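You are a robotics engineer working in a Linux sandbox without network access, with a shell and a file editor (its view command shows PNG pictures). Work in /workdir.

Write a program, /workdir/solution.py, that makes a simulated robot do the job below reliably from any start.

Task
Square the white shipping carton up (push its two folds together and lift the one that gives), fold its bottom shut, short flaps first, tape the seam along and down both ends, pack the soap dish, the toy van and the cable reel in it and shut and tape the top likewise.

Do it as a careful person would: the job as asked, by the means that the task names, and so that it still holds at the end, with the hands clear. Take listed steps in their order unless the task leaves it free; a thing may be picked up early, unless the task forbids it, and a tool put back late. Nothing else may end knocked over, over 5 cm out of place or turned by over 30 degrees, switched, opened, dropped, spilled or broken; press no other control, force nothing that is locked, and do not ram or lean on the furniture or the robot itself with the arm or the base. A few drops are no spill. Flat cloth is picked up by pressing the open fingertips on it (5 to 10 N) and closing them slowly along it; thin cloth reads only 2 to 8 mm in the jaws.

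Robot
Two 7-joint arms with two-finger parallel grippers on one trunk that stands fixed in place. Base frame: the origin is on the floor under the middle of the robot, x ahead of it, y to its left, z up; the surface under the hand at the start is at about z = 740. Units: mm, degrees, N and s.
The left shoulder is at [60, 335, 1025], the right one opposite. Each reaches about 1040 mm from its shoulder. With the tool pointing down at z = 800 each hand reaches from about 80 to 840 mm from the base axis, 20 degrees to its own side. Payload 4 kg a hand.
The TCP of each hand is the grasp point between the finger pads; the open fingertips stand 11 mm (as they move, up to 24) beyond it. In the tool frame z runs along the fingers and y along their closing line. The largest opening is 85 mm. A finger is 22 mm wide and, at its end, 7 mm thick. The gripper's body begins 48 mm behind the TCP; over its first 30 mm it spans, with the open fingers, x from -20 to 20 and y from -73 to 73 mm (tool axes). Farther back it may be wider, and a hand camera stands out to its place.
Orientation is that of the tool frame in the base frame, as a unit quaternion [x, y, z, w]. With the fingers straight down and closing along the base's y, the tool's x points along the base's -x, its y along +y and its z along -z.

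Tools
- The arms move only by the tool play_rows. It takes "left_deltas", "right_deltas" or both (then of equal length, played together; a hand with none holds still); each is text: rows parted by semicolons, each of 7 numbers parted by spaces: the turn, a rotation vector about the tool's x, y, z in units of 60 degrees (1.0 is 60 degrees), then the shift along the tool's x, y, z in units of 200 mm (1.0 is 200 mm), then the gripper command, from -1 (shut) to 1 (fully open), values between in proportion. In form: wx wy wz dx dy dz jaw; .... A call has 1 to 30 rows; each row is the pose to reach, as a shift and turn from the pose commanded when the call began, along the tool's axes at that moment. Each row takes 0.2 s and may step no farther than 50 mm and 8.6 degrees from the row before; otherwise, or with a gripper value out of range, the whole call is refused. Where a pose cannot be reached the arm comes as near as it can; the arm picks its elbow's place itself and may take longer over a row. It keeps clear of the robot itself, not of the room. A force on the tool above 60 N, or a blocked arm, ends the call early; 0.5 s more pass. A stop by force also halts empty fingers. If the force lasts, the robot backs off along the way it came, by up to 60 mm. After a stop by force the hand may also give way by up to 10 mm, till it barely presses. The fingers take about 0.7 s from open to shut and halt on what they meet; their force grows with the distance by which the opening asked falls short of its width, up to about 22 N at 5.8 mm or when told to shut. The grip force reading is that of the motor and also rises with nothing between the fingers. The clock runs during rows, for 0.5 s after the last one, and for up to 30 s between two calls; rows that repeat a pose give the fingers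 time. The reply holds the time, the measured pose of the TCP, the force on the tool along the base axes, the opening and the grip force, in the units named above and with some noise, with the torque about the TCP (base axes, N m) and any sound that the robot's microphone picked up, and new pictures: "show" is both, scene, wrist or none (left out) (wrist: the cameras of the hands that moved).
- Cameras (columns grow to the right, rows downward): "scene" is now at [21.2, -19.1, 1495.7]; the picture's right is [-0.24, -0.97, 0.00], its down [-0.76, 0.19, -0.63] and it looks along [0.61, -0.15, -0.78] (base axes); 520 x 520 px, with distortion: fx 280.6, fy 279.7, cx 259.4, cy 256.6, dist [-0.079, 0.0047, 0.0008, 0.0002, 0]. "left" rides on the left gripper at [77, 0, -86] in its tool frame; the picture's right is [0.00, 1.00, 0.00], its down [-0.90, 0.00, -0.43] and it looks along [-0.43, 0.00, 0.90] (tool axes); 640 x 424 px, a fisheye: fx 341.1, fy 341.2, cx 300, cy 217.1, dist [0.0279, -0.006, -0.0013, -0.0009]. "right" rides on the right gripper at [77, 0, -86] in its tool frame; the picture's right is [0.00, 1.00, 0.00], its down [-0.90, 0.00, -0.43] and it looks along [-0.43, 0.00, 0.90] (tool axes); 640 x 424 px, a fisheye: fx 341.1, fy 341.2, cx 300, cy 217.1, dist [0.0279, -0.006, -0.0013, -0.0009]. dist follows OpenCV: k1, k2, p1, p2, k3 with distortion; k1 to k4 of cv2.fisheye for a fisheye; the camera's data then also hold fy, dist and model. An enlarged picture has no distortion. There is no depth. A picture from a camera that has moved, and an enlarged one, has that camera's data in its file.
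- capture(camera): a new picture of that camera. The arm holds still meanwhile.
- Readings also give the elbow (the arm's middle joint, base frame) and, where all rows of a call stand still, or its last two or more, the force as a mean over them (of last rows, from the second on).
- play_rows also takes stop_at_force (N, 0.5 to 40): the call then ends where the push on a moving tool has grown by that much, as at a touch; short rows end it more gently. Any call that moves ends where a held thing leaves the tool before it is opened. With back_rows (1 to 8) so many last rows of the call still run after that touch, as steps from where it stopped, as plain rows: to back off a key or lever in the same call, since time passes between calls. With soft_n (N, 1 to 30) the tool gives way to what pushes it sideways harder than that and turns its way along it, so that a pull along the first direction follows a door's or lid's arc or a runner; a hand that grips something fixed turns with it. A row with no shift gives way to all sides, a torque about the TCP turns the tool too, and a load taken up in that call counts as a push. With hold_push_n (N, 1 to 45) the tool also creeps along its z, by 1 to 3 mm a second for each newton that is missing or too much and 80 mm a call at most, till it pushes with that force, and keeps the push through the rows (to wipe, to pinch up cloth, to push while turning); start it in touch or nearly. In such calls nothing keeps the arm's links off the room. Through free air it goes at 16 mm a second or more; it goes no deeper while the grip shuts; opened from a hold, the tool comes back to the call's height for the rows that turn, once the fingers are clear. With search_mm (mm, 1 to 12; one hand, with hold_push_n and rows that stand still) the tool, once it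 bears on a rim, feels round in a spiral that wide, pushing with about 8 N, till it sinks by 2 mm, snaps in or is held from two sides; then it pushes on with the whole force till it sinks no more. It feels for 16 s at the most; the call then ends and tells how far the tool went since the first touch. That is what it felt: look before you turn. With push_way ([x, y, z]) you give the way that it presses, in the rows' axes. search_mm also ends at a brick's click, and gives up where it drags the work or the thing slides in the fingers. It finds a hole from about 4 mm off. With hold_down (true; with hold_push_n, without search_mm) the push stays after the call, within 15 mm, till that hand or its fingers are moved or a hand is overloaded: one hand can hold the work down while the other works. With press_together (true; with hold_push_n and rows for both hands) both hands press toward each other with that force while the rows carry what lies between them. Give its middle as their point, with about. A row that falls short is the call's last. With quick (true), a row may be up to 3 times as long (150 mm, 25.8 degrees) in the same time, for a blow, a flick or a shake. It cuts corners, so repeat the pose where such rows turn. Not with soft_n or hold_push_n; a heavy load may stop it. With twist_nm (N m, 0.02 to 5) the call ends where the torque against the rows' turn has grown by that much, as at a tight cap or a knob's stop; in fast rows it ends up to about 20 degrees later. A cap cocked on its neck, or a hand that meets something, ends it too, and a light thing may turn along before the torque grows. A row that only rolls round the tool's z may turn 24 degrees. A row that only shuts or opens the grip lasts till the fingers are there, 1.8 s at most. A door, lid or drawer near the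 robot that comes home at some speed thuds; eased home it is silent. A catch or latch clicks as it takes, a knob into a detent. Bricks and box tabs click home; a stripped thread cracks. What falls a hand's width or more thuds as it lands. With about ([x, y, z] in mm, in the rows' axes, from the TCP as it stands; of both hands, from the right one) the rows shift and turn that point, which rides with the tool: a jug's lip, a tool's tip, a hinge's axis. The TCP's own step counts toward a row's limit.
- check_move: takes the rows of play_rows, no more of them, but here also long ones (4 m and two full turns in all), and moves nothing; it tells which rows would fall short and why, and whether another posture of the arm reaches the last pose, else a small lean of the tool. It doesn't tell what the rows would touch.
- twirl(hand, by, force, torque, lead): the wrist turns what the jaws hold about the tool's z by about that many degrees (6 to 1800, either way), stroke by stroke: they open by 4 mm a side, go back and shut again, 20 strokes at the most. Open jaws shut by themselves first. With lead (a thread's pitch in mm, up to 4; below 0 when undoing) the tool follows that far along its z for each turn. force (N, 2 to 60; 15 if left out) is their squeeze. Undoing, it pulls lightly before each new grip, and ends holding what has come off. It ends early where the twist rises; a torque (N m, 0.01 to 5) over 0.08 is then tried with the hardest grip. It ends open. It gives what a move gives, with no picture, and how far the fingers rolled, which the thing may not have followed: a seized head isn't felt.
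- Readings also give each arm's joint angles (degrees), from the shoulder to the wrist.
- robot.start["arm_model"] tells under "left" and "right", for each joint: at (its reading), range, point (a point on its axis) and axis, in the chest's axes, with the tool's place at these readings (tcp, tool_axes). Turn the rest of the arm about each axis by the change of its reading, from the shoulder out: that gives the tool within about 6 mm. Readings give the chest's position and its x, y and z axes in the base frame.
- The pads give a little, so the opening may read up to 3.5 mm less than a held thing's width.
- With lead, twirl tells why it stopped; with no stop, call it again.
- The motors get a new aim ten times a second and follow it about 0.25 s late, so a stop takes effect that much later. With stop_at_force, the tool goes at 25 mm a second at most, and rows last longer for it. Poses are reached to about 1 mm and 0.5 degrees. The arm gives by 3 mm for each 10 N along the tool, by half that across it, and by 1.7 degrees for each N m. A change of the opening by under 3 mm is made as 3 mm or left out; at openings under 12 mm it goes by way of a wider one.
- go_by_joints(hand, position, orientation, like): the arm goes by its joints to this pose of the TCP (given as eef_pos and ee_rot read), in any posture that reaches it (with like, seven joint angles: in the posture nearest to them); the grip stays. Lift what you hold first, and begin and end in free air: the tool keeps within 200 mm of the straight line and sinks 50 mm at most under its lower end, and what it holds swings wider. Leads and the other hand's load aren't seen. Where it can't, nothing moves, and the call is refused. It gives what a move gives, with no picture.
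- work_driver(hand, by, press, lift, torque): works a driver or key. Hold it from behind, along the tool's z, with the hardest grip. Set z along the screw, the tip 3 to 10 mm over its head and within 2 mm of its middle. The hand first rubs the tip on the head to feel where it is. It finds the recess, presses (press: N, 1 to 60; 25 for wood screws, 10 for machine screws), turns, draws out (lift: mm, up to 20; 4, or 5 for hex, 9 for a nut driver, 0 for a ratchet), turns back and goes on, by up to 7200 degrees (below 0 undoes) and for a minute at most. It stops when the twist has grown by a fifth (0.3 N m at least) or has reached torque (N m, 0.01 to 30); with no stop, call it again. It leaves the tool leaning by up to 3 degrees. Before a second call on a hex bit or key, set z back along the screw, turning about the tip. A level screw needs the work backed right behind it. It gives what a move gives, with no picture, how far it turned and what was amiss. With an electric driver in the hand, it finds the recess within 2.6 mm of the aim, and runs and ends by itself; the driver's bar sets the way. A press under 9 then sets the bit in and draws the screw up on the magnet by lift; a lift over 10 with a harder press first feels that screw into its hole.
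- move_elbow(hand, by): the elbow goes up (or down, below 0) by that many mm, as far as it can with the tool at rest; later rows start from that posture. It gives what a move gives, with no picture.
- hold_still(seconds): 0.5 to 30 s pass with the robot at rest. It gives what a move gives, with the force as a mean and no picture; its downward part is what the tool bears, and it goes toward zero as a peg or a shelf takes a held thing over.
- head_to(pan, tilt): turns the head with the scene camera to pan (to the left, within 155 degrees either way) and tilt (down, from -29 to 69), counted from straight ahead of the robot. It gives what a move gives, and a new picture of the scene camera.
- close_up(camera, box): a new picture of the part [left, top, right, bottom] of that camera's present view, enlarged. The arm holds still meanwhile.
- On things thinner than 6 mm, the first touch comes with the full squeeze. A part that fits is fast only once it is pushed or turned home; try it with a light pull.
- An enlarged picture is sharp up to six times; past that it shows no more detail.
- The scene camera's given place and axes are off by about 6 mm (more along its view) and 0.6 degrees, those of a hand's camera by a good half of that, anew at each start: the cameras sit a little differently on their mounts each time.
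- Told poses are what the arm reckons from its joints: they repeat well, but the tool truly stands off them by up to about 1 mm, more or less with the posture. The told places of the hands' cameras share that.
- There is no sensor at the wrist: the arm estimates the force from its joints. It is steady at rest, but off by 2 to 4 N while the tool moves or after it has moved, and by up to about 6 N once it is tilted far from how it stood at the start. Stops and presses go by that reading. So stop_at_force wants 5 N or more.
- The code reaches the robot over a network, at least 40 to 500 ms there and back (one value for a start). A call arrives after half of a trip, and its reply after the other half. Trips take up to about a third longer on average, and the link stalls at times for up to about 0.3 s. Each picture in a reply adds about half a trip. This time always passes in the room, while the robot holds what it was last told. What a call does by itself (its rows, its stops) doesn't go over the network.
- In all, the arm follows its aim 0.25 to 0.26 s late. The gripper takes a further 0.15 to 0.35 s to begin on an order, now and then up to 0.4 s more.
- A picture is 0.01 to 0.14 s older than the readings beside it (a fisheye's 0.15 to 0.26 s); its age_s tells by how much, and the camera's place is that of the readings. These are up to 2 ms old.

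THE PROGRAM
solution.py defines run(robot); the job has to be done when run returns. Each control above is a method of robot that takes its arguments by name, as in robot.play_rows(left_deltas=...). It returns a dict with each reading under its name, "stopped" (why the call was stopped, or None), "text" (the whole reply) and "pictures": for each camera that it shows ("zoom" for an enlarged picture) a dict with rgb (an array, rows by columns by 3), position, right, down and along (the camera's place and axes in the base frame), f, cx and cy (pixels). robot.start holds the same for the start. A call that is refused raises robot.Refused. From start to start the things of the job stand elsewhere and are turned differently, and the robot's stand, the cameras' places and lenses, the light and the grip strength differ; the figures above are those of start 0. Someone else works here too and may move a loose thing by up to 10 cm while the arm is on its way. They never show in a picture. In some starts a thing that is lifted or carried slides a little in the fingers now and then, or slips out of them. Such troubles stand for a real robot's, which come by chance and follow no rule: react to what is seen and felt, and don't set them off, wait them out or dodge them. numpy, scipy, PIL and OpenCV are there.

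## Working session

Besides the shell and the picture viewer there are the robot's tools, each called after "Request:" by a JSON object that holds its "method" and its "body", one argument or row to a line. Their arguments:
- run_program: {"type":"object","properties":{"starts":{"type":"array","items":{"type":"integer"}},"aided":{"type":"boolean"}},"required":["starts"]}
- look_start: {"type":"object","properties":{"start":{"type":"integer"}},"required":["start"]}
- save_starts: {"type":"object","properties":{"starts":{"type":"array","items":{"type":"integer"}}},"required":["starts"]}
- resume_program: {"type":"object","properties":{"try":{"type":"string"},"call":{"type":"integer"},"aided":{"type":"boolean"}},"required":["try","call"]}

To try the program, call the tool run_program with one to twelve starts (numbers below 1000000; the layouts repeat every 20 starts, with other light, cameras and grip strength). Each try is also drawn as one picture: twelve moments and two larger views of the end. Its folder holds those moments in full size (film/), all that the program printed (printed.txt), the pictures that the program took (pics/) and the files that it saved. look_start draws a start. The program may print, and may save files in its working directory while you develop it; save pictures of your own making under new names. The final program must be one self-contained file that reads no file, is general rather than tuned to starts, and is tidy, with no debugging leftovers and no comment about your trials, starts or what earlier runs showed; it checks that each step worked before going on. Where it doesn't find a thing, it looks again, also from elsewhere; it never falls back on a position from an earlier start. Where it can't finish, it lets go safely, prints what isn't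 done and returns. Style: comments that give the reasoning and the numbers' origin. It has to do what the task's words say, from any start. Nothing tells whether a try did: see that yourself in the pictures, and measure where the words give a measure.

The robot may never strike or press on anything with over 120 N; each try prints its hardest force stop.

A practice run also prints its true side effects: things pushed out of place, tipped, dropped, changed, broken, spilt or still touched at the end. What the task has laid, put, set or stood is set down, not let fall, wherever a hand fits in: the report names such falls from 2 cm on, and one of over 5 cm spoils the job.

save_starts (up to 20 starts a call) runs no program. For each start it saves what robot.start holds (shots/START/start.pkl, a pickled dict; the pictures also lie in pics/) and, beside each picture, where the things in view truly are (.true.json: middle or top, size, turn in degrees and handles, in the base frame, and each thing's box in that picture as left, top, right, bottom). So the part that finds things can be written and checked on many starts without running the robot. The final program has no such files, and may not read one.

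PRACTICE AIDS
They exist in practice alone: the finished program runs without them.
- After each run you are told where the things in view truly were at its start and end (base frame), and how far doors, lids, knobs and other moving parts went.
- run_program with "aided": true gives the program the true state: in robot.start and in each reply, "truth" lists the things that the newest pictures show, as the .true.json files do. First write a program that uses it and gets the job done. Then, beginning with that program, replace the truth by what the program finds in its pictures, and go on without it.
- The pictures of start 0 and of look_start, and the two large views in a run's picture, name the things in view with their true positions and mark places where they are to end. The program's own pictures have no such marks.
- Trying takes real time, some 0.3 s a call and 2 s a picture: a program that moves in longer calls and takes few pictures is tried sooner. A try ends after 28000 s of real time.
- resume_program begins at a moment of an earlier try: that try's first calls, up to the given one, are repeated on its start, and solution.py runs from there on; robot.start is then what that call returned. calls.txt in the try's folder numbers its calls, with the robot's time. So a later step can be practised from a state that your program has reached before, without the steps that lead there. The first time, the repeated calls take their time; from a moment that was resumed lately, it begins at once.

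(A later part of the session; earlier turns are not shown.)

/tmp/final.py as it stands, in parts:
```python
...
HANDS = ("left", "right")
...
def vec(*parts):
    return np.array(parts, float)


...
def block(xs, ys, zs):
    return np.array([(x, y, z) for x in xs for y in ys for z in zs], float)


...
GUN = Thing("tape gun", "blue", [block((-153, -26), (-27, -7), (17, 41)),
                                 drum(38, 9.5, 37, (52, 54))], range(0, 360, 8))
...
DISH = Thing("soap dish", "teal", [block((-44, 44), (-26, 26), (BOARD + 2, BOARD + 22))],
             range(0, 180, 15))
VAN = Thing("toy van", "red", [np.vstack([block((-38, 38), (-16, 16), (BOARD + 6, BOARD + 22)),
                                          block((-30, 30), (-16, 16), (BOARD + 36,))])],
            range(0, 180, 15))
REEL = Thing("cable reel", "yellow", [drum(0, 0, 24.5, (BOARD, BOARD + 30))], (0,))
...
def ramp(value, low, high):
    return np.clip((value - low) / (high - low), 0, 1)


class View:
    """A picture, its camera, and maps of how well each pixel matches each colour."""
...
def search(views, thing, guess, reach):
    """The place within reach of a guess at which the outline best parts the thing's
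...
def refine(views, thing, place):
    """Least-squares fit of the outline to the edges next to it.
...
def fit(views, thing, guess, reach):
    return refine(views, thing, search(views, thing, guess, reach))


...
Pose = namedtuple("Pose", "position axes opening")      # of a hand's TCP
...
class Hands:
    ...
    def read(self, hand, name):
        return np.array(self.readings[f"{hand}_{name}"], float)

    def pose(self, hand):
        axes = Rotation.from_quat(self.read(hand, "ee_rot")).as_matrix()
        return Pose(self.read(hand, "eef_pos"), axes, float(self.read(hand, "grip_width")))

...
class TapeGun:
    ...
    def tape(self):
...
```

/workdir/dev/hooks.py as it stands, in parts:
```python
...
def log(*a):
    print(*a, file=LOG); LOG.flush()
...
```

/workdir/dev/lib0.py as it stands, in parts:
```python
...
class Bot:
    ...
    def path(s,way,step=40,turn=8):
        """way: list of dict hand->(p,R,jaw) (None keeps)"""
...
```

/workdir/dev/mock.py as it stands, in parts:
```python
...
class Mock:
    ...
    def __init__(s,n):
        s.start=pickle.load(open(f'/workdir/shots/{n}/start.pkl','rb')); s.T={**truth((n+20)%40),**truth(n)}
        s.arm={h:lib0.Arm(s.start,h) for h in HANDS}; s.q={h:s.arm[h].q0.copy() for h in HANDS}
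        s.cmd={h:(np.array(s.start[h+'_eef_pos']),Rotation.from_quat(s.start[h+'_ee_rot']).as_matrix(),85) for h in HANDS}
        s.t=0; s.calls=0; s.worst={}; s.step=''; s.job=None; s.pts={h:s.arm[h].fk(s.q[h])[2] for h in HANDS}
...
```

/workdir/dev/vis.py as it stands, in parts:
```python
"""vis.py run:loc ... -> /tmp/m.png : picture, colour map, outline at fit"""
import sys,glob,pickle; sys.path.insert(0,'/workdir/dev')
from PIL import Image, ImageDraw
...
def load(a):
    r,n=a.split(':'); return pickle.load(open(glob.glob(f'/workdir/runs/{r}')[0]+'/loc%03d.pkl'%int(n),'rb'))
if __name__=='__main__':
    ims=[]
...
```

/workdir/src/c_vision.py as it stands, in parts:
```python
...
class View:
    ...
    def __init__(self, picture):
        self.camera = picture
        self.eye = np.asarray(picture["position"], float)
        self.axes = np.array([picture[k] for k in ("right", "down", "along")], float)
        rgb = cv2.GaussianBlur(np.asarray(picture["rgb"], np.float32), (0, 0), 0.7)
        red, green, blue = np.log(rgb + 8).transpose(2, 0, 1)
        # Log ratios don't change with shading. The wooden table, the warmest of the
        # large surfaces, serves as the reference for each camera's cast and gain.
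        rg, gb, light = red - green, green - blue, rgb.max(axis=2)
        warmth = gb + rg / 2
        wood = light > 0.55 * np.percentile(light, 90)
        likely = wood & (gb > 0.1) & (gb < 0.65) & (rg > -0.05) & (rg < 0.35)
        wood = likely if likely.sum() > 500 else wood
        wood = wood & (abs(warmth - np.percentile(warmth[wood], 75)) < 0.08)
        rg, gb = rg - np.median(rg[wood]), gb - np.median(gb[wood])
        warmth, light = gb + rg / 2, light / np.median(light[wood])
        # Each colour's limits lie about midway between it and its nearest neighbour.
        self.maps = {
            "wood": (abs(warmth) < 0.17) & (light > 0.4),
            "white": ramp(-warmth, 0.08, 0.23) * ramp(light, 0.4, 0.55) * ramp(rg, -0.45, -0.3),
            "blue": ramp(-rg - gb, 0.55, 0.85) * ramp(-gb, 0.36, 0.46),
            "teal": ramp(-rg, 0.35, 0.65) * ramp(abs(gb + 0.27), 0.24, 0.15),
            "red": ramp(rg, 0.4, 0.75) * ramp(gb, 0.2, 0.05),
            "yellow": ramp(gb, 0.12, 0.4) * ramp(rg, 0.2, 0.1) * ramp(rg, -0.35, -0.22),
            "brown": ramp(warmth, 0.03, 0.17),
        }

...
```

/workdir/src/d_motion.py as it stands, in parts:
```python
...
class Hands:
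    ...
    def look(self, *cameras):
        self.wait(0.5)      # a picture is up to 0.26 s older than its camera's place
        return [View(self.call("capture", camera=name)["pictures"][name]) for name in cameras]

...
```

View /tmp/m.png

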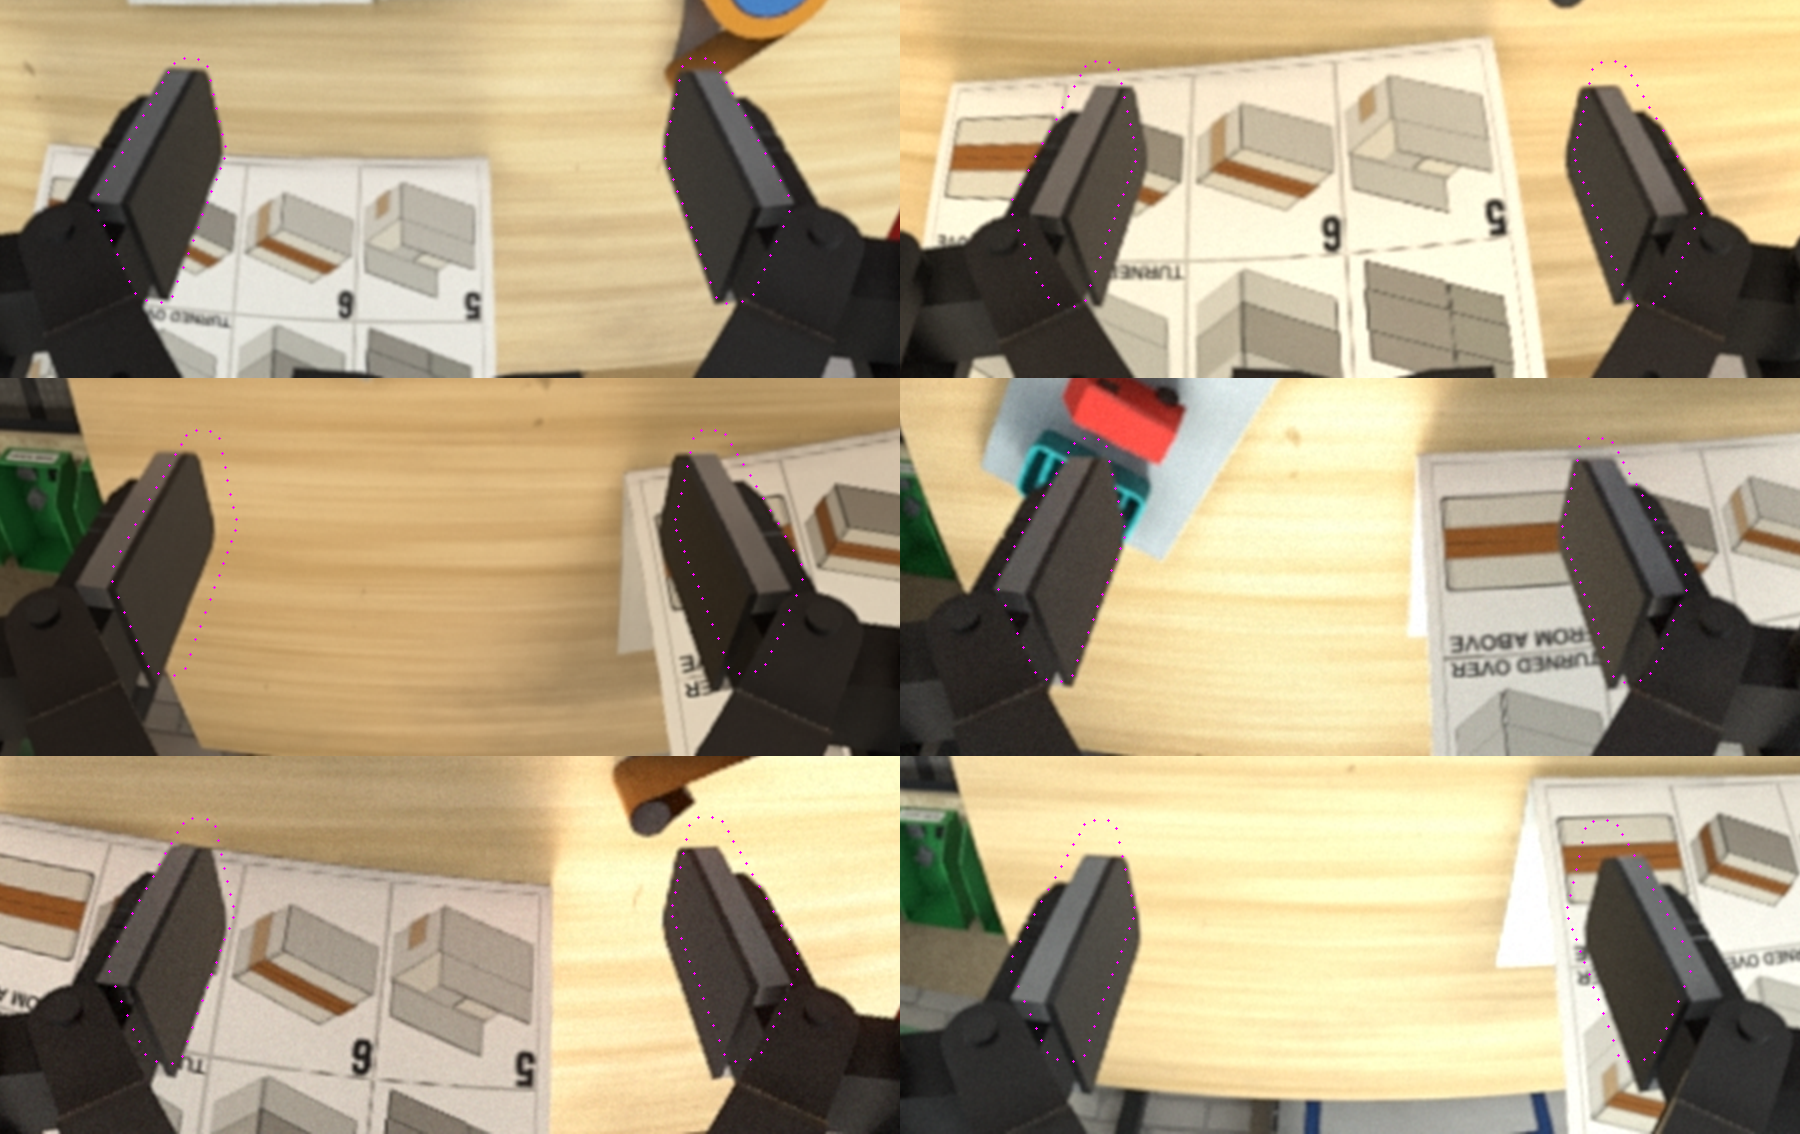

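```bash
cd /workdir && cat > /tmp/cal.py <<'E'
import sys,os; sys.path.insert(0,'/workdir/dev')
import glob,pickle
src=''.join(open(f).read() for f in sorted(glob.glob('/workdir/src/[a-d]_*.py'))).replace('        self.maps = {','        self.maps = {"dark": ramp(light, 0.7, 0.45),')
exec(src)
np.set_printoptions(precision=1,suppress=True,linewidth=200)
class Fingers(Thing):
    spacing=4
    def __init__(self,pose,hw=10.5,tip=10.5,inner=42.5):
        super().__init__('fingers','dark',[block((-hw,hw),(k*inner,k*(inner+7)),(-26,tip)) for k in(-1,1)]+[block((-7,7),(k*(inner+7),k*(inner+12.5)),(-26,2)) for k in(-1,1)]); self.pose=pose
    def solids(self,place): return [self.pose.position+(s+place)@self.pose.axes.T for s in self.shape]
def cal(n,h,**k):
    s=pickle.load(open(f'/workdir/shots/{n}/start.pkl','rb')); v=View(s['pictures'][h]); R=Rotation.from_quat(s[h+'_ee_rot']).as_matrix(); p=np.array(s[h+'_eef_pos'])
    f=Fingers(Pose(p,R,85),**k); pl,sh=refine([v],f,vec(0,0,0)); pl2,sh=refine([v],f,pl); return pl2,sh,pl2-pl
if __name__=='__main__':
    A=[]
    for n in range(40):
        if not os.path.exists(f'/workdir/shots/{n}'): continue
        r=[cal(n,h) for h in HANDS]; A+=[x[0] for x in r]
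        if n<20: print(n,*(f'{p} {s:.2f} {d}' for p,s,d in r))
    print(np.mean(A,0),np.std(A,0),len(A))
E
python3 /tmp/cal.py
```

```text
0 [ 1.  -0.5 -0. ] 0.73 [ 0.1  0.  -0.2] [5.2 2.7 0.1] 0.66 [ 0.  -0.   0.1]
1 [-5.   0.2  3.7] 0.75 [-0.   0.   0.2] [-0.5 -3.6 -2.6] 0.63 [ 0.1  0.  -0.1]
2 [ 2.4 -0.7 -0.8] 0.75 [-0.1 -0.   0. ] [ 3.4 -1.4 -0.1] 0.63 [ 0. -0. -0.]
3 [-0.1 -2.9  0.1] 0.75 [ 0. -0. -0.] [-0.1 -3.5 -4.8] 0.51 [-0.1  0.2 -0.3]
4 [1.5 3.  1.7] 0.76 [-0.  0. -0.] [4.4 1.2 0.1] 0.75 [-0.   0.1 -0.1]
5 [ 4.  -1.9  3.1] 0.74 [-0.1 -0.   0.3] [ 0.8 -6.  -7.5] 0.68 [-0.   0.  -0.2]
6 [ 1.8  1.7 -2.9] 0.76 [ 0. -0.  0.] [ 4.5  0.9 -4.9] 0.57 [ 0.  0. -0.]
7 [2.8 4.1 0.7] 0.74 [-0. -0.  0.] [-0.3 -0.4  1.2] 0.69 [ 0.  0. -0.]
8 [2.9 0.9 3.4] 0.72 [ 0.  -0.   0.1] [-0.1  0.5 -0.1] 0.69 [-0. -0. -0.]
9 [-2.3 -1.8 -1.8] 0.75 [-0. -0.  0.] [-0.7 -3.5 -1. ] 0.69 [ 0. -0.  0.]
10 [ 3.5  3.4 -7.9] 0.76 [0.1 0.  0.1] [ 2.2  0.1 -2.7] 0.73 [-0.   0.   0.1]
11 [ 6.2  1.3 -8.5] 0.76 [0.  0.  0.1] [ 5.3 -2.5 -5.2] 0.73 [ 0.   0.  -0.1]
12 [ 4.5 -0.2 -3.7] 0.75 [ 0.1  0.  -0. ] [-1.1  2.3 -5.5] 0.70 [ 0.  0. -0.]
13 [ 5.5  0.6 -1. ] 0.76 [ 0. -0. -0.] [ 5.9 -2.7 -6.5] 0.66 [ 0. -0. -0.]
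14 [-0.3 -0.5  1.4] 0.74 [ 0.  -0.  -0.1] [0.3 0.4 1.6] 0.66 [-0.  0.  0.]
15 [-5.2  2.9 -2. ] 0.77 [-0.   0.  -0.1] [ 2.3  2.9 -4.4] 0.64 [0. 0. 0.]
16 [-1.5  0.5  1.6] 0.75 [-0.  0. -0.] [ 7.  -3.6 -6.9] 0.69 [ 0. -0.  0.]
17 [-2.3 -1.3  2.1] 0.74 [-0.1 -0.1 -0.1] [ 6.1  0.  -8.2] 0.67 [0. 0. 0.]
18 [4.6 0.5 1. ] 0.74 [-0.   0.   0.3] [-2.1  1.8  1.9] 0.75 [ 0.1  0.  -0.1]
19 [ 4.3  0.4 -2.1] 0.74 [ 0.1 -0.  -0. ] [ 2.5 -0.9 -7.5] 0.59 [-0. -0. -0.]
[ 1.5 -0.3 -1.3] [3.1 2.3 3.6] 80
```

```bash
cd /workdir && cat > /tmp/cal2.py <<'E'
import sys; sys.path.insert(0,'/tmp')
from cal import *
import collections,re
def thing_of(k):
    if k[0] in('Tube','Lying','Box'): return globals()[k[0]](*k[1:])
    return {t.name:t for t in (GUN,DISH,VAN,REEL)}[k[0]]
CAM=np.array([[0,1,0],[-.903,0,-.43],[-.43,0,.903]]); mean=vec(1.5,0,-1.3)
E=collections.defaultdict(list)
for run in sorted(glob.glob('/workdir/runs/04[12]_start*')):
    n=int(run.split('start')[1]); s=pickle.load(open(f'/workdir/shots/{n}/start.pkl','rb'))
    sh={h:CAM@(cal(n,h)[0]-mean) for h in HANDS}; cnt=collections.Counter()
    for f in sorted(glob.glob(run+'/loc*.pkl')):
        d=pickle.load(open(f,'rb'))
        if d['pics'][0].get('model')!='fisheye' or d['true'] is None: continue
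        th=thing_of(d['thing']); key=d['thing'][0]+str(len(d['pics']))
        if d['reach']==80 or cnt[key]>3: continue
        hs=[min(HANDS,key=lambda h:abs(s['pictures'][h]['f']-p['f'])+abs(s['pictures'][h]['cx']-p['cx'])+abs(s['pictures'][h]['cy']-p['cy'])) for p in d['pics']]
        if len(hs)==2: hs=list(HANDS) if d['pics'][0]['position'][1]>d['pics'][1]['position'][1]-50 else hs
        elif key.startswith('tape'): hs=['left']
        else: hs=['right']
        vs=[View(p) for p in d['pics']]; a,sa=fit(vs,th,d['guess'],60)
        if np.linalg.norm(a[:2]-d['true'][:2])>20: continue
        cnt[key]+=1
        for v,h in zip(vs,hs): v.eye=v.eye-sh[h]@v.axes
        b,sb=fit(vs,th,d['guess'],60)
        E[key].append([*(a-d['true'][:len(a)] if len(a)<=len(d['true']) else a[:3]-d['true'])[:2],sa*10,*(b[:2]-d['true'][:2]),sb*10])
for k,e in E.items():
    e=np.array(e); print(k,len(e),'mean',e.mean(0),'rms',np.sqrt((e[:,[0,1,3,4]]**2).mean(0)),'max',abs(e[:,[0,1,3,4]]).max(0),'min share',e[:,[2,5]].min(0))
E
time python3 /tmp/cal2.py
```

```text
Tube2 18 mean [ 0.8 -0.3  5.8 -0.7 -0.6  5.7] rms [3.  2.5 2.3 1.4] max [4.6 5.7 5.1 2.6] min share [4.9 4.8]
Box2 68 mean [ 0.4 -0.   6.3 -0.3 -0.1  6.3] rms [2.7 2.7 2.  1.5] max [ 5.7 10.4  5.7  4.8] min share [4.3 4.9]
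tape gun1 30 mean [-2.4  0.6  9.8 -1.6 -0.4  9.9] rms [3.5 2.  2.  0.7] max [8.4 4.5 3.4 1.7] min share [9.2 9.5]
Box1 26 mean [-2.4  0.1  8.1 -2.8 -1.5  8. ] rms [4.  3.2 3.9 3.9] max [ 8.7 10.4  8.6 10.8] min share [6.  6.1]
Lying2 25 mean [-0.8 -2.1  6.4 -0.4 -2.3  6.5] rms [2.2 3.9 1.4 3.3] max [ 5.1 10.7  3.2  9.5] min share [4.5 5.3]
soap dish1 17 mean [ 1.2  0.4 10.   0.5  0.2 10. ] rms [3.1 2.8 2.1 1.7] max [7.1 5.3 3.3 3.9] min share [10. 10.]
toy van1 26 mean [1.1 0.6 9.5 0.2 0.7 9.4] rms [3.1 3.7 2.6 2.6] max [8.8 7.5 4.8 4.7] min share [6.8 6.8]
cable reel1 33 mean [1.7 0.1 7.9 0.6 0.3 7.9] rms [3.4 3.  2.3 1.6] max [7.9 5.3 4.4 3.2] min share [2.8 2.8]
real	0m38.159s
user	0m37.205s
sys	0m0.583s
```

```bash
cd /workdir && f() { sed -E 's/ e\[[^]]*\] F\[[^]]*\] M\[[^]]*\]//g' | cut -c1-210; }; for s in 4 10 8; do echo "--- $s"; grep -B9 -A4 -m1 "TROUBLE" runs/042_start$s/log.txt | f; done; echo --- 11; grep -B8 -A2 -m1 "TROUBLE.*refused" runs/042_start11/log.txt | f
```

```text
--- 4
   TEXT 374 heard: rip
374 t823 roll | L p[599 239 931] w22 q[-20 52 3 90 110 -84 -100]
375 t825 cut | L p[583 224 949] w22 q[-18 45 3 97 110 -78 -94]
   TEXT 376 heard: snap
376 t827 cut | L p[567 209 966] w22 q[-16 38 4 104 108 -72 -89]
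377 t829 lay_strip | L p[560 200 1109] w22 q[-11 17 6 100 116 -69 -101]
378 t831 lay_strip | R p[344 4 943] w71 q[24 28 -38 96 19 62 -24]
379 t834 travel | R p[400 -331 1099] w71 q[-16 4 -17 92 1 83 -1]
   TEXT 380 left hand out of reach, approached as far as the arm can: row 13 (row 13: joint 6, 7 at its end (1 is at the shoulder); short by 10.0 mm and 10.0 degrees)
!! TROUBLE 380 put_back:1024 travel:520 go:1454 go:477 left hand out of reach, approached as far as the arm can: row 13 (row 13: joint 6, 7 at its end (1 is at the shoulder); short by 10.0 mm and 10.0 degrees)
380 t839 travel | L p[511 280 1169] w22 q[39 36 101 84 111 -117 -176]
!! TROUBLE 380 travel:524 swing_to:492 go_by_joints was refused: it found no way there; nothing moved
381 t840 grip | L p[511 280 1168] w22 q[39 36 101 84 111 -117 -176]
   TEXT 383 left hand out of reach, approached as far as the arm can: row 2 (row 2: joint 6, 7 at its end (1 is at the shoulder); short by 11.0 mm and 0.0 degrees)
--- 10
   TEXT 356 heard: rip
356 t768 roll | L p[607 232 930] w23 q[129 -67 126 88 154 -55 -128]
   TEXT 357 heard: snap, rip
357 t770 cut | L p[591 217 948] w23 q[127 -61 124 96 153 -48 -124]
   TEXT 358 heard: snap
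358 t772 lay_strip | L p[567 195 1106] w23 q[119 -33 111 100 151 -46 -126]
359 t774 lay_strip | R p[358 12 944] w70 q[18 34 -49 93 28 66 -32]
360 t777 travel | R p[400 -331 1100] w70 q[-32 6 -36 92 3 83 -3]
   TEXT 361 left hand out of reach, approached as far as the arm can: row 10 (row 10: joint 3, 7 at its end (1 is at the shoulder); short by 8.0 mm and 11.0 degrees)
!! TROUBLE 361 put_back:1024 travel:520 go:1454 go:477 left hand out of reach, approached as far as the arm can: row 10 (row 10: joint 3, 7 at its end (1 is at the shoulder); short by 8.0 mm and 11.0 degrees)
361 t781 travel | L p[539 224 1169] w22 q[161 -12 175 84 140 -79 -175]
!! TROUBLE 361 travel:524 swing_to:492 go_by_joints was refused: it found no way there; nothing moved
362 t782 grip | L p[539 224 1169] w22 q[161 -12 175 84 140 -79 -175]
364 t785 retreat | L p[526 249 1198] w22 q[157 -11 174 80 140 -85 -176] | R p[400 -330 1140] w70 q[-32 5 -35 85 3 91 -3]
--- 8
364 t785 lay_strip | L p[571 199 1111] w22 q[-29 20 -19 98 121 -62 -104]
365 t786 lay_strip | R p[358 12 944] w71 q[24 30 -38 93 20 63 -25]
366 t790 travel | R p[398 -332 1100] w71 q[-16 4 -17 93 1 83 -1]
368 t792 travel | R p[401 -330 1100] w71 q[-16 5 -17 92 1 84 -1]
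369 t798 travel | L p[488 341 902] w22 q[16 27 25 102 166 -55 14]
370 t802 put_back | L p[447 340 773] w22 q[14 37 22 118 154 -29 26]
371 t804 grip | L p[446 340 772] w55 q[13 37 21 118 153 -29 26]
373 t806 put_back | L p[447 340 892] w55 q[22 24 31 112 164 -49 17]
   TEXT 374 left hand out of reach, approached as far as the arm can: row 24 (row 24: joint 5, 7 at its end (1 is at the shoulder); short by 6.0 mm and 8.0 degrees)
!! TROUBLE 374 park:540 travel:520 go:1454 go:477 left hand out of reach, approached as far as the arm can: row 24 (row 24: joint 5, 7 at its end (1 is at the shoulder); short by 6.0 mm and 8.0 degrees)
374 t812 travel | L p[407 416 1093] w55 q[22 7 42 92 175 -83 175]
375 t813 JOINTS left [407 417 1100] [22 7 42 91 176 -84 175]
!! TROUBLE 375 travel:525 swing_to:492 go_by_joints was refused: it found no way there; nothing moved
376 t815 retreat | L p[407 416 1140] w55 q[22 6 42 84 176 -92 175] | R p[401 -330 1140] w71 q[-16 4 -17 85 1 91 -1]
--- 11
   TEXT 390 heard: snap
390 t913 cut | L p[575 210 964] w22 q[-46 48 -44 103 131 -46 -102]
391 t915 lay_strip | L p[568 202 1107] w22 q[-49 26 -47 99 132 -52 -111]
392 t917 lay_strip | R p[351 9 943] w70 q[24 30 -39 94 20 63 -26]
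393 t920 travel | R p[400 -332 1100] w70 q[-17 4 -18 92 2 83 -2]
   TEXT 394 left hand out of reach, approached as far as the arm can: row 13 (row 13: joint 6, 7 at its end (1 is at the shoulder); short by 12.0 mm and 10.0 degrees)
!! TROUBLE 394 put_back:1024 travel:520 go:1454 go:477 left hand out of reach, approached as far as the arm can: row 13 (row 13: joint 6, 7 at its end (1 is at the shoulder); short by 12.0 mm and 10.0 degrees)
394 t925 travel | L p[522 299 1169] w22 q[33 35 97 83 109 -118 -175]
!! TROUBLE 394 travel:524 swing_to:492 go_by_joints was refused: it found no way there; nothing moved
395 t927 grip | L p[522 299 1169] w22 q[33 35 97 83 109 -118 -176]
   TEXT 397 left hand out of reach, approached as far as the arm can: row 2 (row 2: joint 6, 7 at its end (1 is at the shoulder); short by 11.0 mm and 0.0 degrees)
```

```bash
cd /workdir && f() { sed -E 's/ e\[[^]]*\] F\[[^]]*\] M\[[^]]*\]//g' | cut -c1-210; }; echo "--- 3"; grep -B11 -A3 -m1 "TROUBLE" runs/042_start3/log.txt | f; echo --- 12; grep -B7 -A3 -m1 "TROUBLE.*out of reach" runs/042_start12/log.txt | f; python3 - <<'E'
import pickle
s=pickle.load(open('/workdir/shots/0/start.pkl','rb'))
for h in ('left','right'):
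    m=s['arm_model'][h]; print(h,[j['range'] for j in m['joints']] if 'joints' in m else m)
E
grep -c "JOINTS" runs/042_start*/log.txt | tr '\n' ' '; grep -h "TEXT.*out of reach" runs/04[12]_start*/log.txt | grep -v "short by \(9\|10\|11\|12\).0 mm and [0-2].0" | cut -c1-200
```

```text
--- 3
-- done 8 call 200 t434 bbf=90 btf=-39 fbf=90 ftf=-41 lbf=90 lw=88 rbf=90 err[2 -3 -0]
== 9 pack the soap dish
202 t448 travel | R p[690 -145 914] w76 q[36 68 80 44 -67 99 -90]
  LOC 29 soap dish 1 guess [691 -144 82] seen [695.6 -141.1 82.5] 1.00 err [4.6 3.9 179.5]
  LOC 30 toy van 1 guess [608 -133 81] seen [610.5 -128.4 85.2] 0.68 err [3.5 6.6 182.2]
  LOC 31 cable reel 1 guess [534 -125 3] seen [538.8 -121.8 2.8] 1.00 err [5.8 4.2 99.8]
205 t450 pick | R p[695 -141 818] w76 q[38 75 78 50 -70 91 -87]
206 t453 pick | R p[695 -142 774] w76 q[39 78 75 52 -71 86 -86]
207 t455 grip | R p[695 -141 774] w54 q[39 78 75 52 -71 86 -86]
209 t458 pick | R p[695 -142 824] w54 q[38 74 77 50 -69 91 -87]
   TEXT 210 right hand out of reach, approached as far as the arm can: row 6 (row 6: joint 4, 6 at its end (1 is at the shoulder); short by 4.0 mm and 3.0 degrees)
!! TROUBLE 210 approach:584 travel:520 go:1454 go:477 right hand out of reach, approached as far as the arm can: row 6 (row 6: joint 4, 6 at its end (1 is at the shoulder); short by 4.0 mm and 3.0 degrees)
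210 t462 travel | L p[402 427 1099] w85 q[-39 7 -26 90 3 84 10] | R p[692 -137 1049] w54 q[19 62 97 3 -96 117 -108]
211 t463 JOINTS left [402 427 1100] [-39 7 -26 90 3 84 10]
212 t468 JOINTS left [470 321 1100] [15 16 34 82 -23 90 -69]
--- 12
301 t640 set_down | R p[471 87 960] w65 q[24 51 -52 60 38 85 112]
-- done 9 call 305 t641 bbf=90 btf=-40 fbf=90 ftf=-41 lbf=90 lw=87 rbf=90 err[1 0 1]
== 10 pack the toy van
306 t645 travel | R p[410 -184 918] w54 q[-19 31 -60 109 31 59 118]
  LOC 42 toy van 1 guess [411 -184 173] seen [423.0 -178.9 172.2] 0.97 err [3.0 1.1 180.2]
  LOC 43 cable reel 1 guess [402 -258 5] seen [413.2 -254.4 7.6] 1.00 err [3.2 -0.4 15.6]
   TEXT 309 right hand out of reach, approached as far as the arm can: row 13 (row 13: joint 6, 7 at its end (1 is at the shoulder); short by 1.0 mm and 5.0 degrees)
!! TROUBLE 309 pack:1325 pick:1262 go:1454 go:477 right hand out of reach, approached as far as the arm can: row 13 (row 13: joint 6, 7 at its end (1 is at the shoulder); short by 1.0 mm and 5.0 degrees)
309 t650 pick | R p[416 -181 918] w54 q[-15 84 -122 108 73 117 175]
   TEXT 310 right hand out of reach, approached as far as the arm can: row 3 (row 3: joint 6, 7 at its end (1 is at the shoulder); short by 10.0 mm and 0.0 degrees)
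!! TROUBLE 310 clear_up:1392 retreat:547 go:1454 go:477 right hand out of reach, approached as far as the arm can: row 3 (row 3: joint 6, 7 at its end (1 is at the shoulder); short by 10.0 mm and 0.0 degrees)
left {'at': [3.31, 17.16, -31.73, 79.21, 8.97, 86.14, 145.47], 'range': [[-175.0, 175.0], [-126.0, 126.0], [-175.0, 175.0], [2.0, 145.0], [-175.0, 175.0], [-117.0, 117.0], [-175.0, 175.0]], 'point': [[60.0, 330.0, -128.4], [60.3, 335.4, 0.0], [122.6, 338.1, 201.0], [181.1, 329.3, 403.0], [348.9, 206.3, 389.9], [436.0, 146.3, 382.8], [435.8, 146.3, 215.3]], 'axis': [[0.0, 0.0, -1.0], [0.0577, 0.9983, 0.0], [0.2945, -0.017, 0.9555], [0.5508, 0.8201, -0.1551], [0.8223, -0.565, -0.0676], [0.5664, 0.8242, 0.0004], [-0.0001, 0.0006, -1.0]], 'slides': [False, False, False, False, False, False, False], 'tcp': [435.8, 146.4, 73.3], 'tool_axes': [[-1.0, -0.0005, 0.0001], [-0.0005, 1.0, 0.0006], [-0.0001, 0.0006, -1.0]]}
right {'at': [-42.15, 23.64, -87.69, 83.18, 23.79, 95.23, 137.07], 'range': [[-175.0, 175.0], [-126.0, 126.0], [-175.0, 175.0], [2.0, 145.0], [-175.0, 175.0], [-117.0, 117.0], [-175.0, 175.0]], 'point': [[60.0, -330.0, -128.4], [56.4, -334.0, 0.0], [114.6, -395.3, 192.7], [173.0, -447.8, 388.0], [320.7, -302.2, 409.9], [397.7, -230.1, 419.7], [397.9, -230.0, 252.3]], 'axis': [[0.0, 0.0, 1.0], [0.6711, 0.7414, 0.0], [-0.2972, 0.2691, -0.9161], [-0.6516, 0.6442, 0.4006], [-0.7283, -0.679, -0.0928], [-0.6818, 0.7315, -0.0011], [-0.002, -0.0004, 1.0]], 'slides': [False, False, False, False, False, False, False], 'tcp': [398.2, -229.9, 110.2], 'tool_axes': [[-1.0, -0.001, -0.002], [-0.001, 1.0, 0.0004], [0.002, 0.0004, -1.0]]}
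runs/042_start1/log.txt:4 runs/042_start10/log.txt:6 runs/042_start11/log.txt:7 runs/042_start12/log.txt:6 runs/042_start2/log.txt:2 runs/042_start3/log.txt:5 runs/042_start4/log.txt:5 runs/042_start5/log.txt:6 runs/042_start6/log.txt:10 runs/042_start7/log.txt:5 runs/042_start8/log.txt:10 runs/042_start9/log.txt:3    TEXT 368 left hand out of reach, approached as far as the arm can: row 23 (row 23: joint 5, 7 at its end (1 is at the shoulder); short by 7.0 mm and 8.0 degrees)
   TEXT 361 left hand out of reach, approached as far as the arm can: row 10 (row 10: joint 3, 7 at its end (1 is at the shoulder); short by 8.0 mm and 11.0 degrees)
   TEXT 366 left hand out of reach, approached as far as the arm can: row 2 (row 2: joint 3, 7 at its end (1 is at the shoulder); short by 4.0 mm and 8.0 degrees)
   TEXT 371 left hand out of reach, approached as far as the arm can: row 2 (row 2: joint 3, 7 at its end (1 is at the shoulder); short by 3.0 mm and 8.0 degrees)
   TEXT 394 left hand out of reach, approached as far as the arm can: row 13 (row 13: joint 6, 7 at its end (1 is at the shoulder); short by 12.0 mm and 10.0 degrees)
   TEXT 309 right hand out of reach, approached as far as the arm can: row 13 (row 13: joint 6, 7 at its end (1 is at the shoulder); short by 1.0 mm and 5.0 degrees)
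   TEXT 210 right hand out of reach, approached as far as the arm can: row 6 (row 6: joint 4, 6 at its end (1 is at the shoulder); short by 4.0 mm and 3.0 degrees)
   TEXT 380 left hand out of reach, approached as far as the arm can: row 13 (row 13: joint 6, 7 at its end (1 is at the shoulder); short by 10.0 mm and 10.0 degrees)
   TEXT 383 left hand out of reach, approached as far as the arm can: row 23 (row 23: joint 5, 7 at its end (1 is at the shoulder); short by 6.0 mm and 9.0 degrees)
   TEXT 374 left hand out of reach, approached as far as the arm can: row 24 (row 24: joint 5, 7 at its end (1 is at the shoulder); short by 6.0 mm and 8.0 degrees)
   TEXT 378 left hand out of reach, approached as far as the arm can: row 2 (row 2: joint 5, 7 at its end (1 is at the shoulder); short by 14.0 mm and 8.0 degrees)
   TEXT 459 left hand out of reach, approached as far as the arm can: row 24 (row 24: joint 5, 7 at its end (1 is at the shoulder); short by 6.0 mm and 8.0 degrees)
```

```bash
cd /workdir && cat > /tmp/q.py <<'E'
import re,glob
for run in sorted(glob.glob('/workdir/runs/04[12]_start*')):
    t=open(run+'/log.txt').read()
    for m in re.finditer(r'== (5|14) tape.*?(?=\n== |\Z)',t,re.S):
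        L=[(l.split()[2],re.search(r'L p\[([^]]*)\].*?q\[([^]]*)\]',l)) for l in m[0].split('\n') if '| L p' in l]
        L=[(w,x[1],x[2]) for w,x in L]
        idx=[i for i,l in enumerate(L) if l[0]=='roll']
        if not idx: continue
        ls=[i for i,l in enumerate(L) if l[0]=='lay_strip']
        pick=[ls[0]-1,ls[1],ls[2],ls[3]]
        print(run[-11:].replace('_start',':').lstrip('s/n'),m[1],*('[%s]'%L[i][2] for i in pick))
E
python3 /tmp/q.py; sed -n '/== 14/,/put_back/p' runs/042_start4/log.txt | grep "| L p" | sed -E 's/ e\[[^]]*\] F\[[^]]*\] M\[[^]]*\]//g' | cut -c1-80 | awk '!(/roll/ && (n++%3))'
```

```text
041:0 5 [32 -10 -42 116 41 31 -52] [20 -1 -66 120 70 43 -75] [124 -74 97 81 2 58 19] [116 -46 85 91 6 49 19]
041:0 14 [33 -4 -46 125 69 29 -83] [41 10 -51 129 87 50 -97] [126 -99 72 82 42 65 -3] [124 -73 64 99 52 56 -13]
041:10 5 [37 -10 -39 115 42 34 -53] [34 -0 -55 120 68 46 -76] [123 -74 96 83 3 57 19] [114 -46 83 93 7 49 18]
041:13 5 [24 -12 -48 115 36 31 -47] [4 -4 -79 120 65 40 -72] [123 -72 100 82 -2 58 22] [114 -43 86 91 1 50 22]
041:13 14 [3 -10 -70 124 57 22 -71] [-26 -22 -96 128 67 15 -81] [-38 56 -31 83 130 -69 -118] [-41 23 -37 97 130 -57 -110]
041:16 5 [9 -19 -58 114 16 29 -31] [-9 -25 -75 120 23 24 -35] [121 -68 104 88 -9 56 28] [110 -40 87 96 -6 48 28]
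041:16 14 [169 36 120 126 -46 24 28] [162 44 109 131 -49 18 32] [129 -61 131 89 -33 61 55] [118 -27 116 103 -38 50 62]
041:4 5 [16 -15 -54 115 28 30 -42] [-16 -19 -85 118 42 26 -52] [121 -70 102 88 -7 53 25] [112 -41 87 94 -3 47 25]
041:7 5 [35 -10 -40 115 42 34 -54] [32 -3 -56 121 66 45 -74] [121 -76 94 84 6 58 16] [114 -48 79 92 11 51 14]
042:10 5 [37 -10 -39 115 42 34 -53] [35 1 -56 119 68 49 -77] [120 -75 94 86 5 55 17] [112 -46 80 95 9 48 15]
042:10 14 [23 -4 -57 124 64 30 -79] [37 12 -60 128 86 56 -97] [128 -66 123 84 156 -59 -134] [119 -33 111 100 151 -46 -126]
042:11 5 [23 -13 -49 116 37 30 -49] [-6 -12 -82 121 58 31 -67] [122 -75 95 85 4 55 17] [114 -47 81 93 9 48 16]
042:11 14 [3 -10 -71 126 65 21 -80] [-26 -22 -96 129 75 15 -90] [-43 58 -38 86 134 -64 -119] [-49 26 -47 99 132 -52 -111]
042:12 5 [15 -17 -50 115 22 31 -35] [-7 -21 -73 120 32 27 -42] [118 -68 104 84 -8 60 28] [107 -40 87 93 -5 52 28]
042:3 5 [39 -11 -36 116 42 35 -54] [38 -2 -49 121 67 46 -76] [119 -78 91 85 9 57 13] [112 -50 78 93 15 50 12]
042:4 5 [28 -12 -47 115 39 33 -52] [22 2 -68 119 71 49 -77] [122 -72 99 84 -2 56 22] [113 -43 85 93 1 48 22]
042:4 14 [-3 -16 -72 124 37 18 -54] [-25 -27 -91 127 39 12 -56] [-21 51 3 86 110 -87 -106] [-11 17 6 100 116 -69 -101]
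042:5 5 [12 -17 -51 116 20 27 -32] [-10 -22 -73 121 30 22 -39] [122 -68 106 80 -9 60 28] [111 -40 91 91 -7 51 30]
042:6 5 [15 -14 -53 114 25 30 -36] [-10 -19 -78 119 35 25 -44] [125 -66 110 82 -14 60 32] [115 -36 96 91 -14 52 35]
042:6 14 [-6 -15 -73 122 33 18 -48] [-26 -26 -90 126 33 12 -47] [-14 53 13 82 106 -94 -107] [-1 20 18 97 115 -74 -101]
042:7 5 [36 -10 -40 114 40 35 -51] [33 0 -56 119 68 48 -75] [123 -72 99 82 -1 58 21] [115 -44 85 91 3 51 21]
042:8 5 [32 -11 -43 116 42 31 -54] [31 4 -60 119 74 50 -81] [122 -75 95 85 4 54 17] [114 -47 82 93 9 47 15]
042:8 14 [-6 -17 -73 125 41 14 -57] [-25 -29 -87 130 41 6 -56] [-32 54 -18 84 121 -75 -112] [-29 20 -19 98 121 -62 -104]
042:9 5 [40 -8 -36 112 38 38 -49] [37 -2 -52 118 61 48 -69] [123 -69 104 82 -6 62 25] [113 -41 88 91 -2 54 25]
304 t684 travel | L p[400 431 1100] w0 q[-11 6 6 91 -1 84 18] | R p[399 -332 110
307 t695 travel | L p[387 418 962] w85 q[-33 11 -21 112 5 58 -156]
310 t700 fetch | L p[388 421 817] w55 q[-23 27 -10 124 10 29 -160]
311 t703 fetch | L p[387 421 772] w55 q[-18 33 -3 126 5 20 -155]
312 t705 grip | L p[387 420 772] w22 q[-18 33 -3 126 5 20 -155]
314 t709 fetch | L p[388 421 922] w22 q[-18 14 -3 116 1 51 -152]
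315 t713 travel | L p[379 120 1150] w22 q[10 11 -30 76 6 94 -144]
323 t730 travel | L p[380 120 1149] w22 q[10 11 -30 76 6 94 -144]
328 t743 travel | L p[255 -75 1094] w22 q[-3 -16 -72 124 37 18 -54]
333 t753 lay_strip | L p[249 -91 981] w22 q[-36 -34 -99 133 32 -5 -60]
334 t754 roll | L p[262 -77 984] w22 q[-37 -33 -97 135 33 -8 -59]
337 t758 roll | L p[268 -73 983] w22 q[-38 -33 -96 135 33 -9 -58]
340 t761 roll | L p[272 -69 983] w22 q[-38 -32 -96 136 34 -10 -57]
343 t764 roll | L p[275 -66 983] w22 q[-39 -32 -96 136 34 -11 -57]
346 t768 roll | L p[279 -62 1003] w22 q[-35 -27 -92 135 35 -7 -56]
348 t772 lay_strip | L p[267 -73 1045] w22 q[-25 -27 -91 127 39 12 -56]
350 t775 roll | L p[261 -79 1034] w22 q[-28 -30 -93 127 38 11 -56]
353 t778 roll | L p[262 -78 1030] w22 q[-28 -30 -93 128 38 10 -56]
356 t783 roll | L p[292 -51 1028] w22 q[-30 -30 -88 132 41 3 -54]
360 t794 roll | L p[392 44 1054] w22 q[11 -6 -18 134 92 -16 -83]
363 t803 roll | L p[527 172 1028] w22 q[-13 26 2 110 109 -70 -94]
367 t814 lay_strip | L p[608 246 963] w22 q[-21 51 3 86 110 -87 -106]
369 t816 roll | L p[604 242 968] w22 q[-21 50 3 88 110 -86 -106]
372 t820 roll | L p[600 240 968] w22 q[-20 49 3 89 110 -85 -105]
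375 t825 cut | L p[583 224 949] w22 q[-18 45 3 97 110 -78 -94]
376 t827 cut | L p[567 209 966] w22 q[-16 38 4 104 108 -72 -89]
377 t829 lay_strip | L p[560 200 1109] w22 q[-11 17 6 100 116 -69 -101]
```

```bash
cd /workdir && f() { sed -E 's/ e\[[^]]*\] F\[[^]]*\] M\[[^]]*\]//g' | cut -c1-170; }; grep -A16 -m1 "TROUBLE.*refused" runs/042_start8/log.txt | grep -v LOC | f; echo; sed -n '/== 14/,$p' runs/042_start6/log.txt | grep -A12 -m1 put_back | f; echo; sed -n '/== 14/,$p' runs/041_start13/log.txt | grep -B2 -A10 -m1 put_back | f; echo;  sed -n '/== 5/,$p' runs/042_start4/log.txt | grep -B3 -A6 -m1 put_back | f; grep -h -A3 "TROUBLE 210.*out of" runs/042_start3/log.txt >/dev/null; grep -A4 "^212" runs/042_start3/log.txt | f
```

```text
!! TROUBLE 375 travel:525 swing_to:492 go_by_joints was refused: it found no way there; nothing moved
376 t815 retreat | L p[407 416 1140] w55 q[22 6 42 84 176 -92 175] | R p[401 -330 1140] w71 q[-16 4 -17 85 1 91 -1]
377 t816 travel | R p[400 -330 1100] w71 q[-16 4 -17 92 2 84 -2]
   TEXT 378 left hand out of reach, approached as far as the arm can: row 2 (row 2: joint 5, 7 at its end (1 is at the shoulder); short by 14.0 mm and 8.0 degrees)
!! TROUBLE 378 park:540 travel:520 go:1454 go:477 left hand out of reach, approached as far as the arm can: row 2 (row 2: joint 5, 7 at its end (1 is at the shoulder); sh
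378 t817 travel | L p[407 416 1140] w55 q[22 6 42 84 176 -92 175]
379 t818 JOINTS left [407 416 1140] [22 6 42 84 176 -92 175]
380 t831 JOINTS left [400 430 1100] [-46 8 -34 90 4 84 12]
381 t832 travel | L p[400 430 1100] w55 q[-46 8 -34 90 4 84 12]
382 t835 travel | L p[519 158 967] w0 q[4 37 -14 74 -7 80 -56] | R p[301 -37 969] w0 q[8 7 -49 120 16 38 -26]
386 t840 travel | L p[400 430 1100] w0 q[-36 7 -23 90 3 84 14] | R p[400 -331 1100] w0 q[-19 5 -20 92 1 84 -2]
387 t845 travel | L p[447 340 962] w85 q[-37 23 -49 103 20 63 160]
390 t849 fetch | L p[448 340 816] w55 q[-28 37 -38 115 35 40 147]
391 t851 fetch | L p[448 340 772] w55 q[-24 42 -32 117 40 33 142]
392 t853 grip | L p[447 340 772] w22 q[-24 41 -32 117 40 33 142]

379 t809 put_back | L p[410 343 774] w22 q[12 34 19 125 154 -24 34]
380 t811 grip | L p[410 343 774] w55 q[12 35 20 125 154 -25 34]
382 t814 put_back | L p[409 344 892] w55 q[22 19 31 118 166 -46 24]
   TEXT 383 left hand out of reach, approached as far as the arm can: row 23 (row 23: joint 5, 7 at its end (1 is at the shoulder); short by 6.0 mm and 9.0 degrees)
!! TROUBLE 383 park:540 travel:520 go:1454 go:477 left hand out of reach, approached as far as the arm can: row 23 (row 23: joint 5, 7 at its end (1 is at the shoulder); 
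383 t819 travel | L p[402 417 1092] w55 q[25 6 45 93 175 -83 175]
384 t820 JOINTS left [402 417 1101] [25 6 45 92 176 -84 175]
385 t837 JOINTS left [400 430 1100] [-50 8 -39 89 5 84 10]
386 t838 travel | L p[400 430 1100] w55 q[-50 8 -39 89 5 84 10]
387 t845 travel | L p[522 161 974] w85 q[-5 38 -32 74 6 79 -66] | R p[297 -42 974] w85 q[17 6 -39 118 11 43 132]
  LOC 45 Box 53.5 90 90 2 guess [410 60 42] seen [410.3 63.0 41.4] 0.64 err [-1.2 2.3 -0.6]
-- done 14 call 391 t846 btf=90 ftf=90 ltf=90 lw=87 rtf=90 
== 15 take the hands away

362 t719 travel | R p[400 -330 1100] w70 q[-32 6 -35 92 3 84 -4]
363 t726 travel | L p[459 304 906] w22 q[19 23 21 107 170 -52 13]
364 t730 put_back | L p[416 308 773] w22 q[18 35 19 124 154 -25 28]
365 t731 grip | L p[416 308 773] w56 q[18 35 19 124 154 -25 28]
367 t734 put_back | L p[416 308 892] w56 q[28 20 31 117 166 -46 18]
   TEXT 368 left hand out of reach, approached as far as the arm can: row 23 (row 23: joint 5, 7 at its end (1 is at the shoulder); short by 7.0 mm and 8.0 degrees)
!! TROUBLE 368 park:540 travel:520 go:1403 go:477 left hand out of reach, approached as far as the arm can: row 23 (row 23: joint 5, 7 at its end (1 is at the shoulder); 
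368 t739 travel | L p[403 412 1093] w56 q[25 6 44 93 176 -83 175]
369 t740 JOINTS left [403 411 1100] [25 6 44 92 176 -84 175]
370 t754 JOINTS left [400 430 1100] [-49 8 -38 90 5 84 11]
371 t754 travel | L p[400 430 1100] w56 q[-49 8 -38 90 5 84 11]
372 t761 travel | L p[522 160 973] w85 q[-4 38 -32 74 5 80 -66] | R p[297 -42 974] w85 q[1 10 -57 118 17 44 126]
  LOC 40 Box 53.5 90 90 2 guess [410 60 42] seen [410.5 61.1 42.4] 0.78 err [1.1 -0.5 -0.6]

152 t342 lay_strip | R p[357 6 1011] w70 q[16 29 -52 86 24 76 -27]
153 t345 travel | R p[400 -330 1100] w70 q[-34 6 -37 92 3 84 -4]
155 t354 travel | L p[428 410 904] w22 q[137 -23 143 113 18 50 -169]
156 t358 put_back | L p[386 420 774] w22 q[147 -34 162 128 30 22 -176]
157 t362 grip | L p[385 419 772] w55 q[147 -35 161 127 29 22 -176]
159 t364 put_back | L p[386 419 892] w55 q[135 -19 147 121 14 44 -162]
160 t370 travel | L p[400 430 1100] w55 q[113 -7 126 92 6 84 12]
161 t379 JOINTS left [400 430 1100] [-46 8 -34 90 4 84 12]
162 t385 travel | L p[519 155 1041] w85 q[-3 35 -31 65 4 90 -68] | R p[296 -50 1041] w85 q[-2 0 -53 109 2 56 142]
  LOC 20 Box 121.5 90 90 2 guess [409 53 43] seen [405.8 56.0 41.9] 0.60 err [0.3 0.4 -1.1]
212 t468 JOINTS left [470 321 1100] [15 16 34 82 -23 90 -69]
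!! TROUBLE 212 travel:524 swing_to:492 go_by_joints was refused: it found no way there; nothing moved
213 t469 grip | R p[692 -137 1049] w54 q[19 62 97 3 -96 117 -108]
   TEXT 215 right hand out of reach, approached as far as the arm can: row 3 (row 3: joint 4, 6 at its end (1 is at the shoulder); short by 12.0 mm and 2.0 degrees)
!! TROUBLE 215 clear_up:1392 retreat:547 go:1454 go:477 right hand out of reach, approached as far as the arm can: row 3 (row 3: joint 4, 6 at its end (1 is at the should
```

```bash
cd /workdir && sed -n '/class Arm/,/^class \|^def /p' dev/lib0.py | head -50; grep -h -i "elbow" runs/0[0-3]*/printed.txt | head -5
```

```text
class Arm:
    def __init__(s,start,h):
        m=start['arm_model'][h]; s.q0=np.array(m['at']); s.lim=np.array(m['range']); o=np.array(start['chest position']); A=np.array(start['chest axes']).T
        s.pt=np.array(m['point'])@A.T+o; s.ax=np.array([unit(a) for a in m['axis']])@A.T; s.p=A@np.array(m['tcp'])+o; s.R=A@Rot.from_matrix(np.array(m['tool_axes']).T).as_matrix()
    def fk(s,q):
        R=np.eye(3); t=np.zeros(3); pts=[]; axs=[]
        Rs=Rot.from_rotvec(s.ax*np.radians(q-s.q0)[:,None]).as_matrix()
        for i in range(7):
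            pts.append(R@s.pt[i]+t); axs.append(R@s.ax[i])
            t=t+R@(s.pt[i]-Rs[i]@s.pt[i]); R=R@Rs[i]
        return R@s.p+t,R@s.R,np.array(pts),np.array(axs)
    def ik(s,p,R,q,margin=3,it=60):
        q=np.array(q,float); lo=s.lim[:,0]+margin; hi=s.lim[:,1]-margin
        for _ in range(it):
            pp,RR,pts,axs=s.fk(q); e=np.r_[(p-pp)/300,np.radians(rvec(R@RR.T))]
            if np.linalg.norm(e)<1e-3: break
            J=np.vstack([np.cross(axs,pp-pts).T/300,axs.T])
            for k in range(2):
                dq=np.degrees(J.T@np.linalg.solve(J@J.T+1e-3*np.eye(6),e))
                bad=((q>=hi-1e-6)&(dq>0))|((q<=lo+1e-6)&(dq<0))
                if not bad.any(): break
                J=J*~bad
            q=np.clip(q+dq*min(1,15/max(np.abs(dq).max(),1e-9)),lo,hi)
        return q,np.linalg.norm(e)*300
def report(b,tag='',cam='scene',keys=None):
left_elbow: [244.1, 404.1, 1396.1]
right_elbow: [271.1, -367.0, 1387.0]
```

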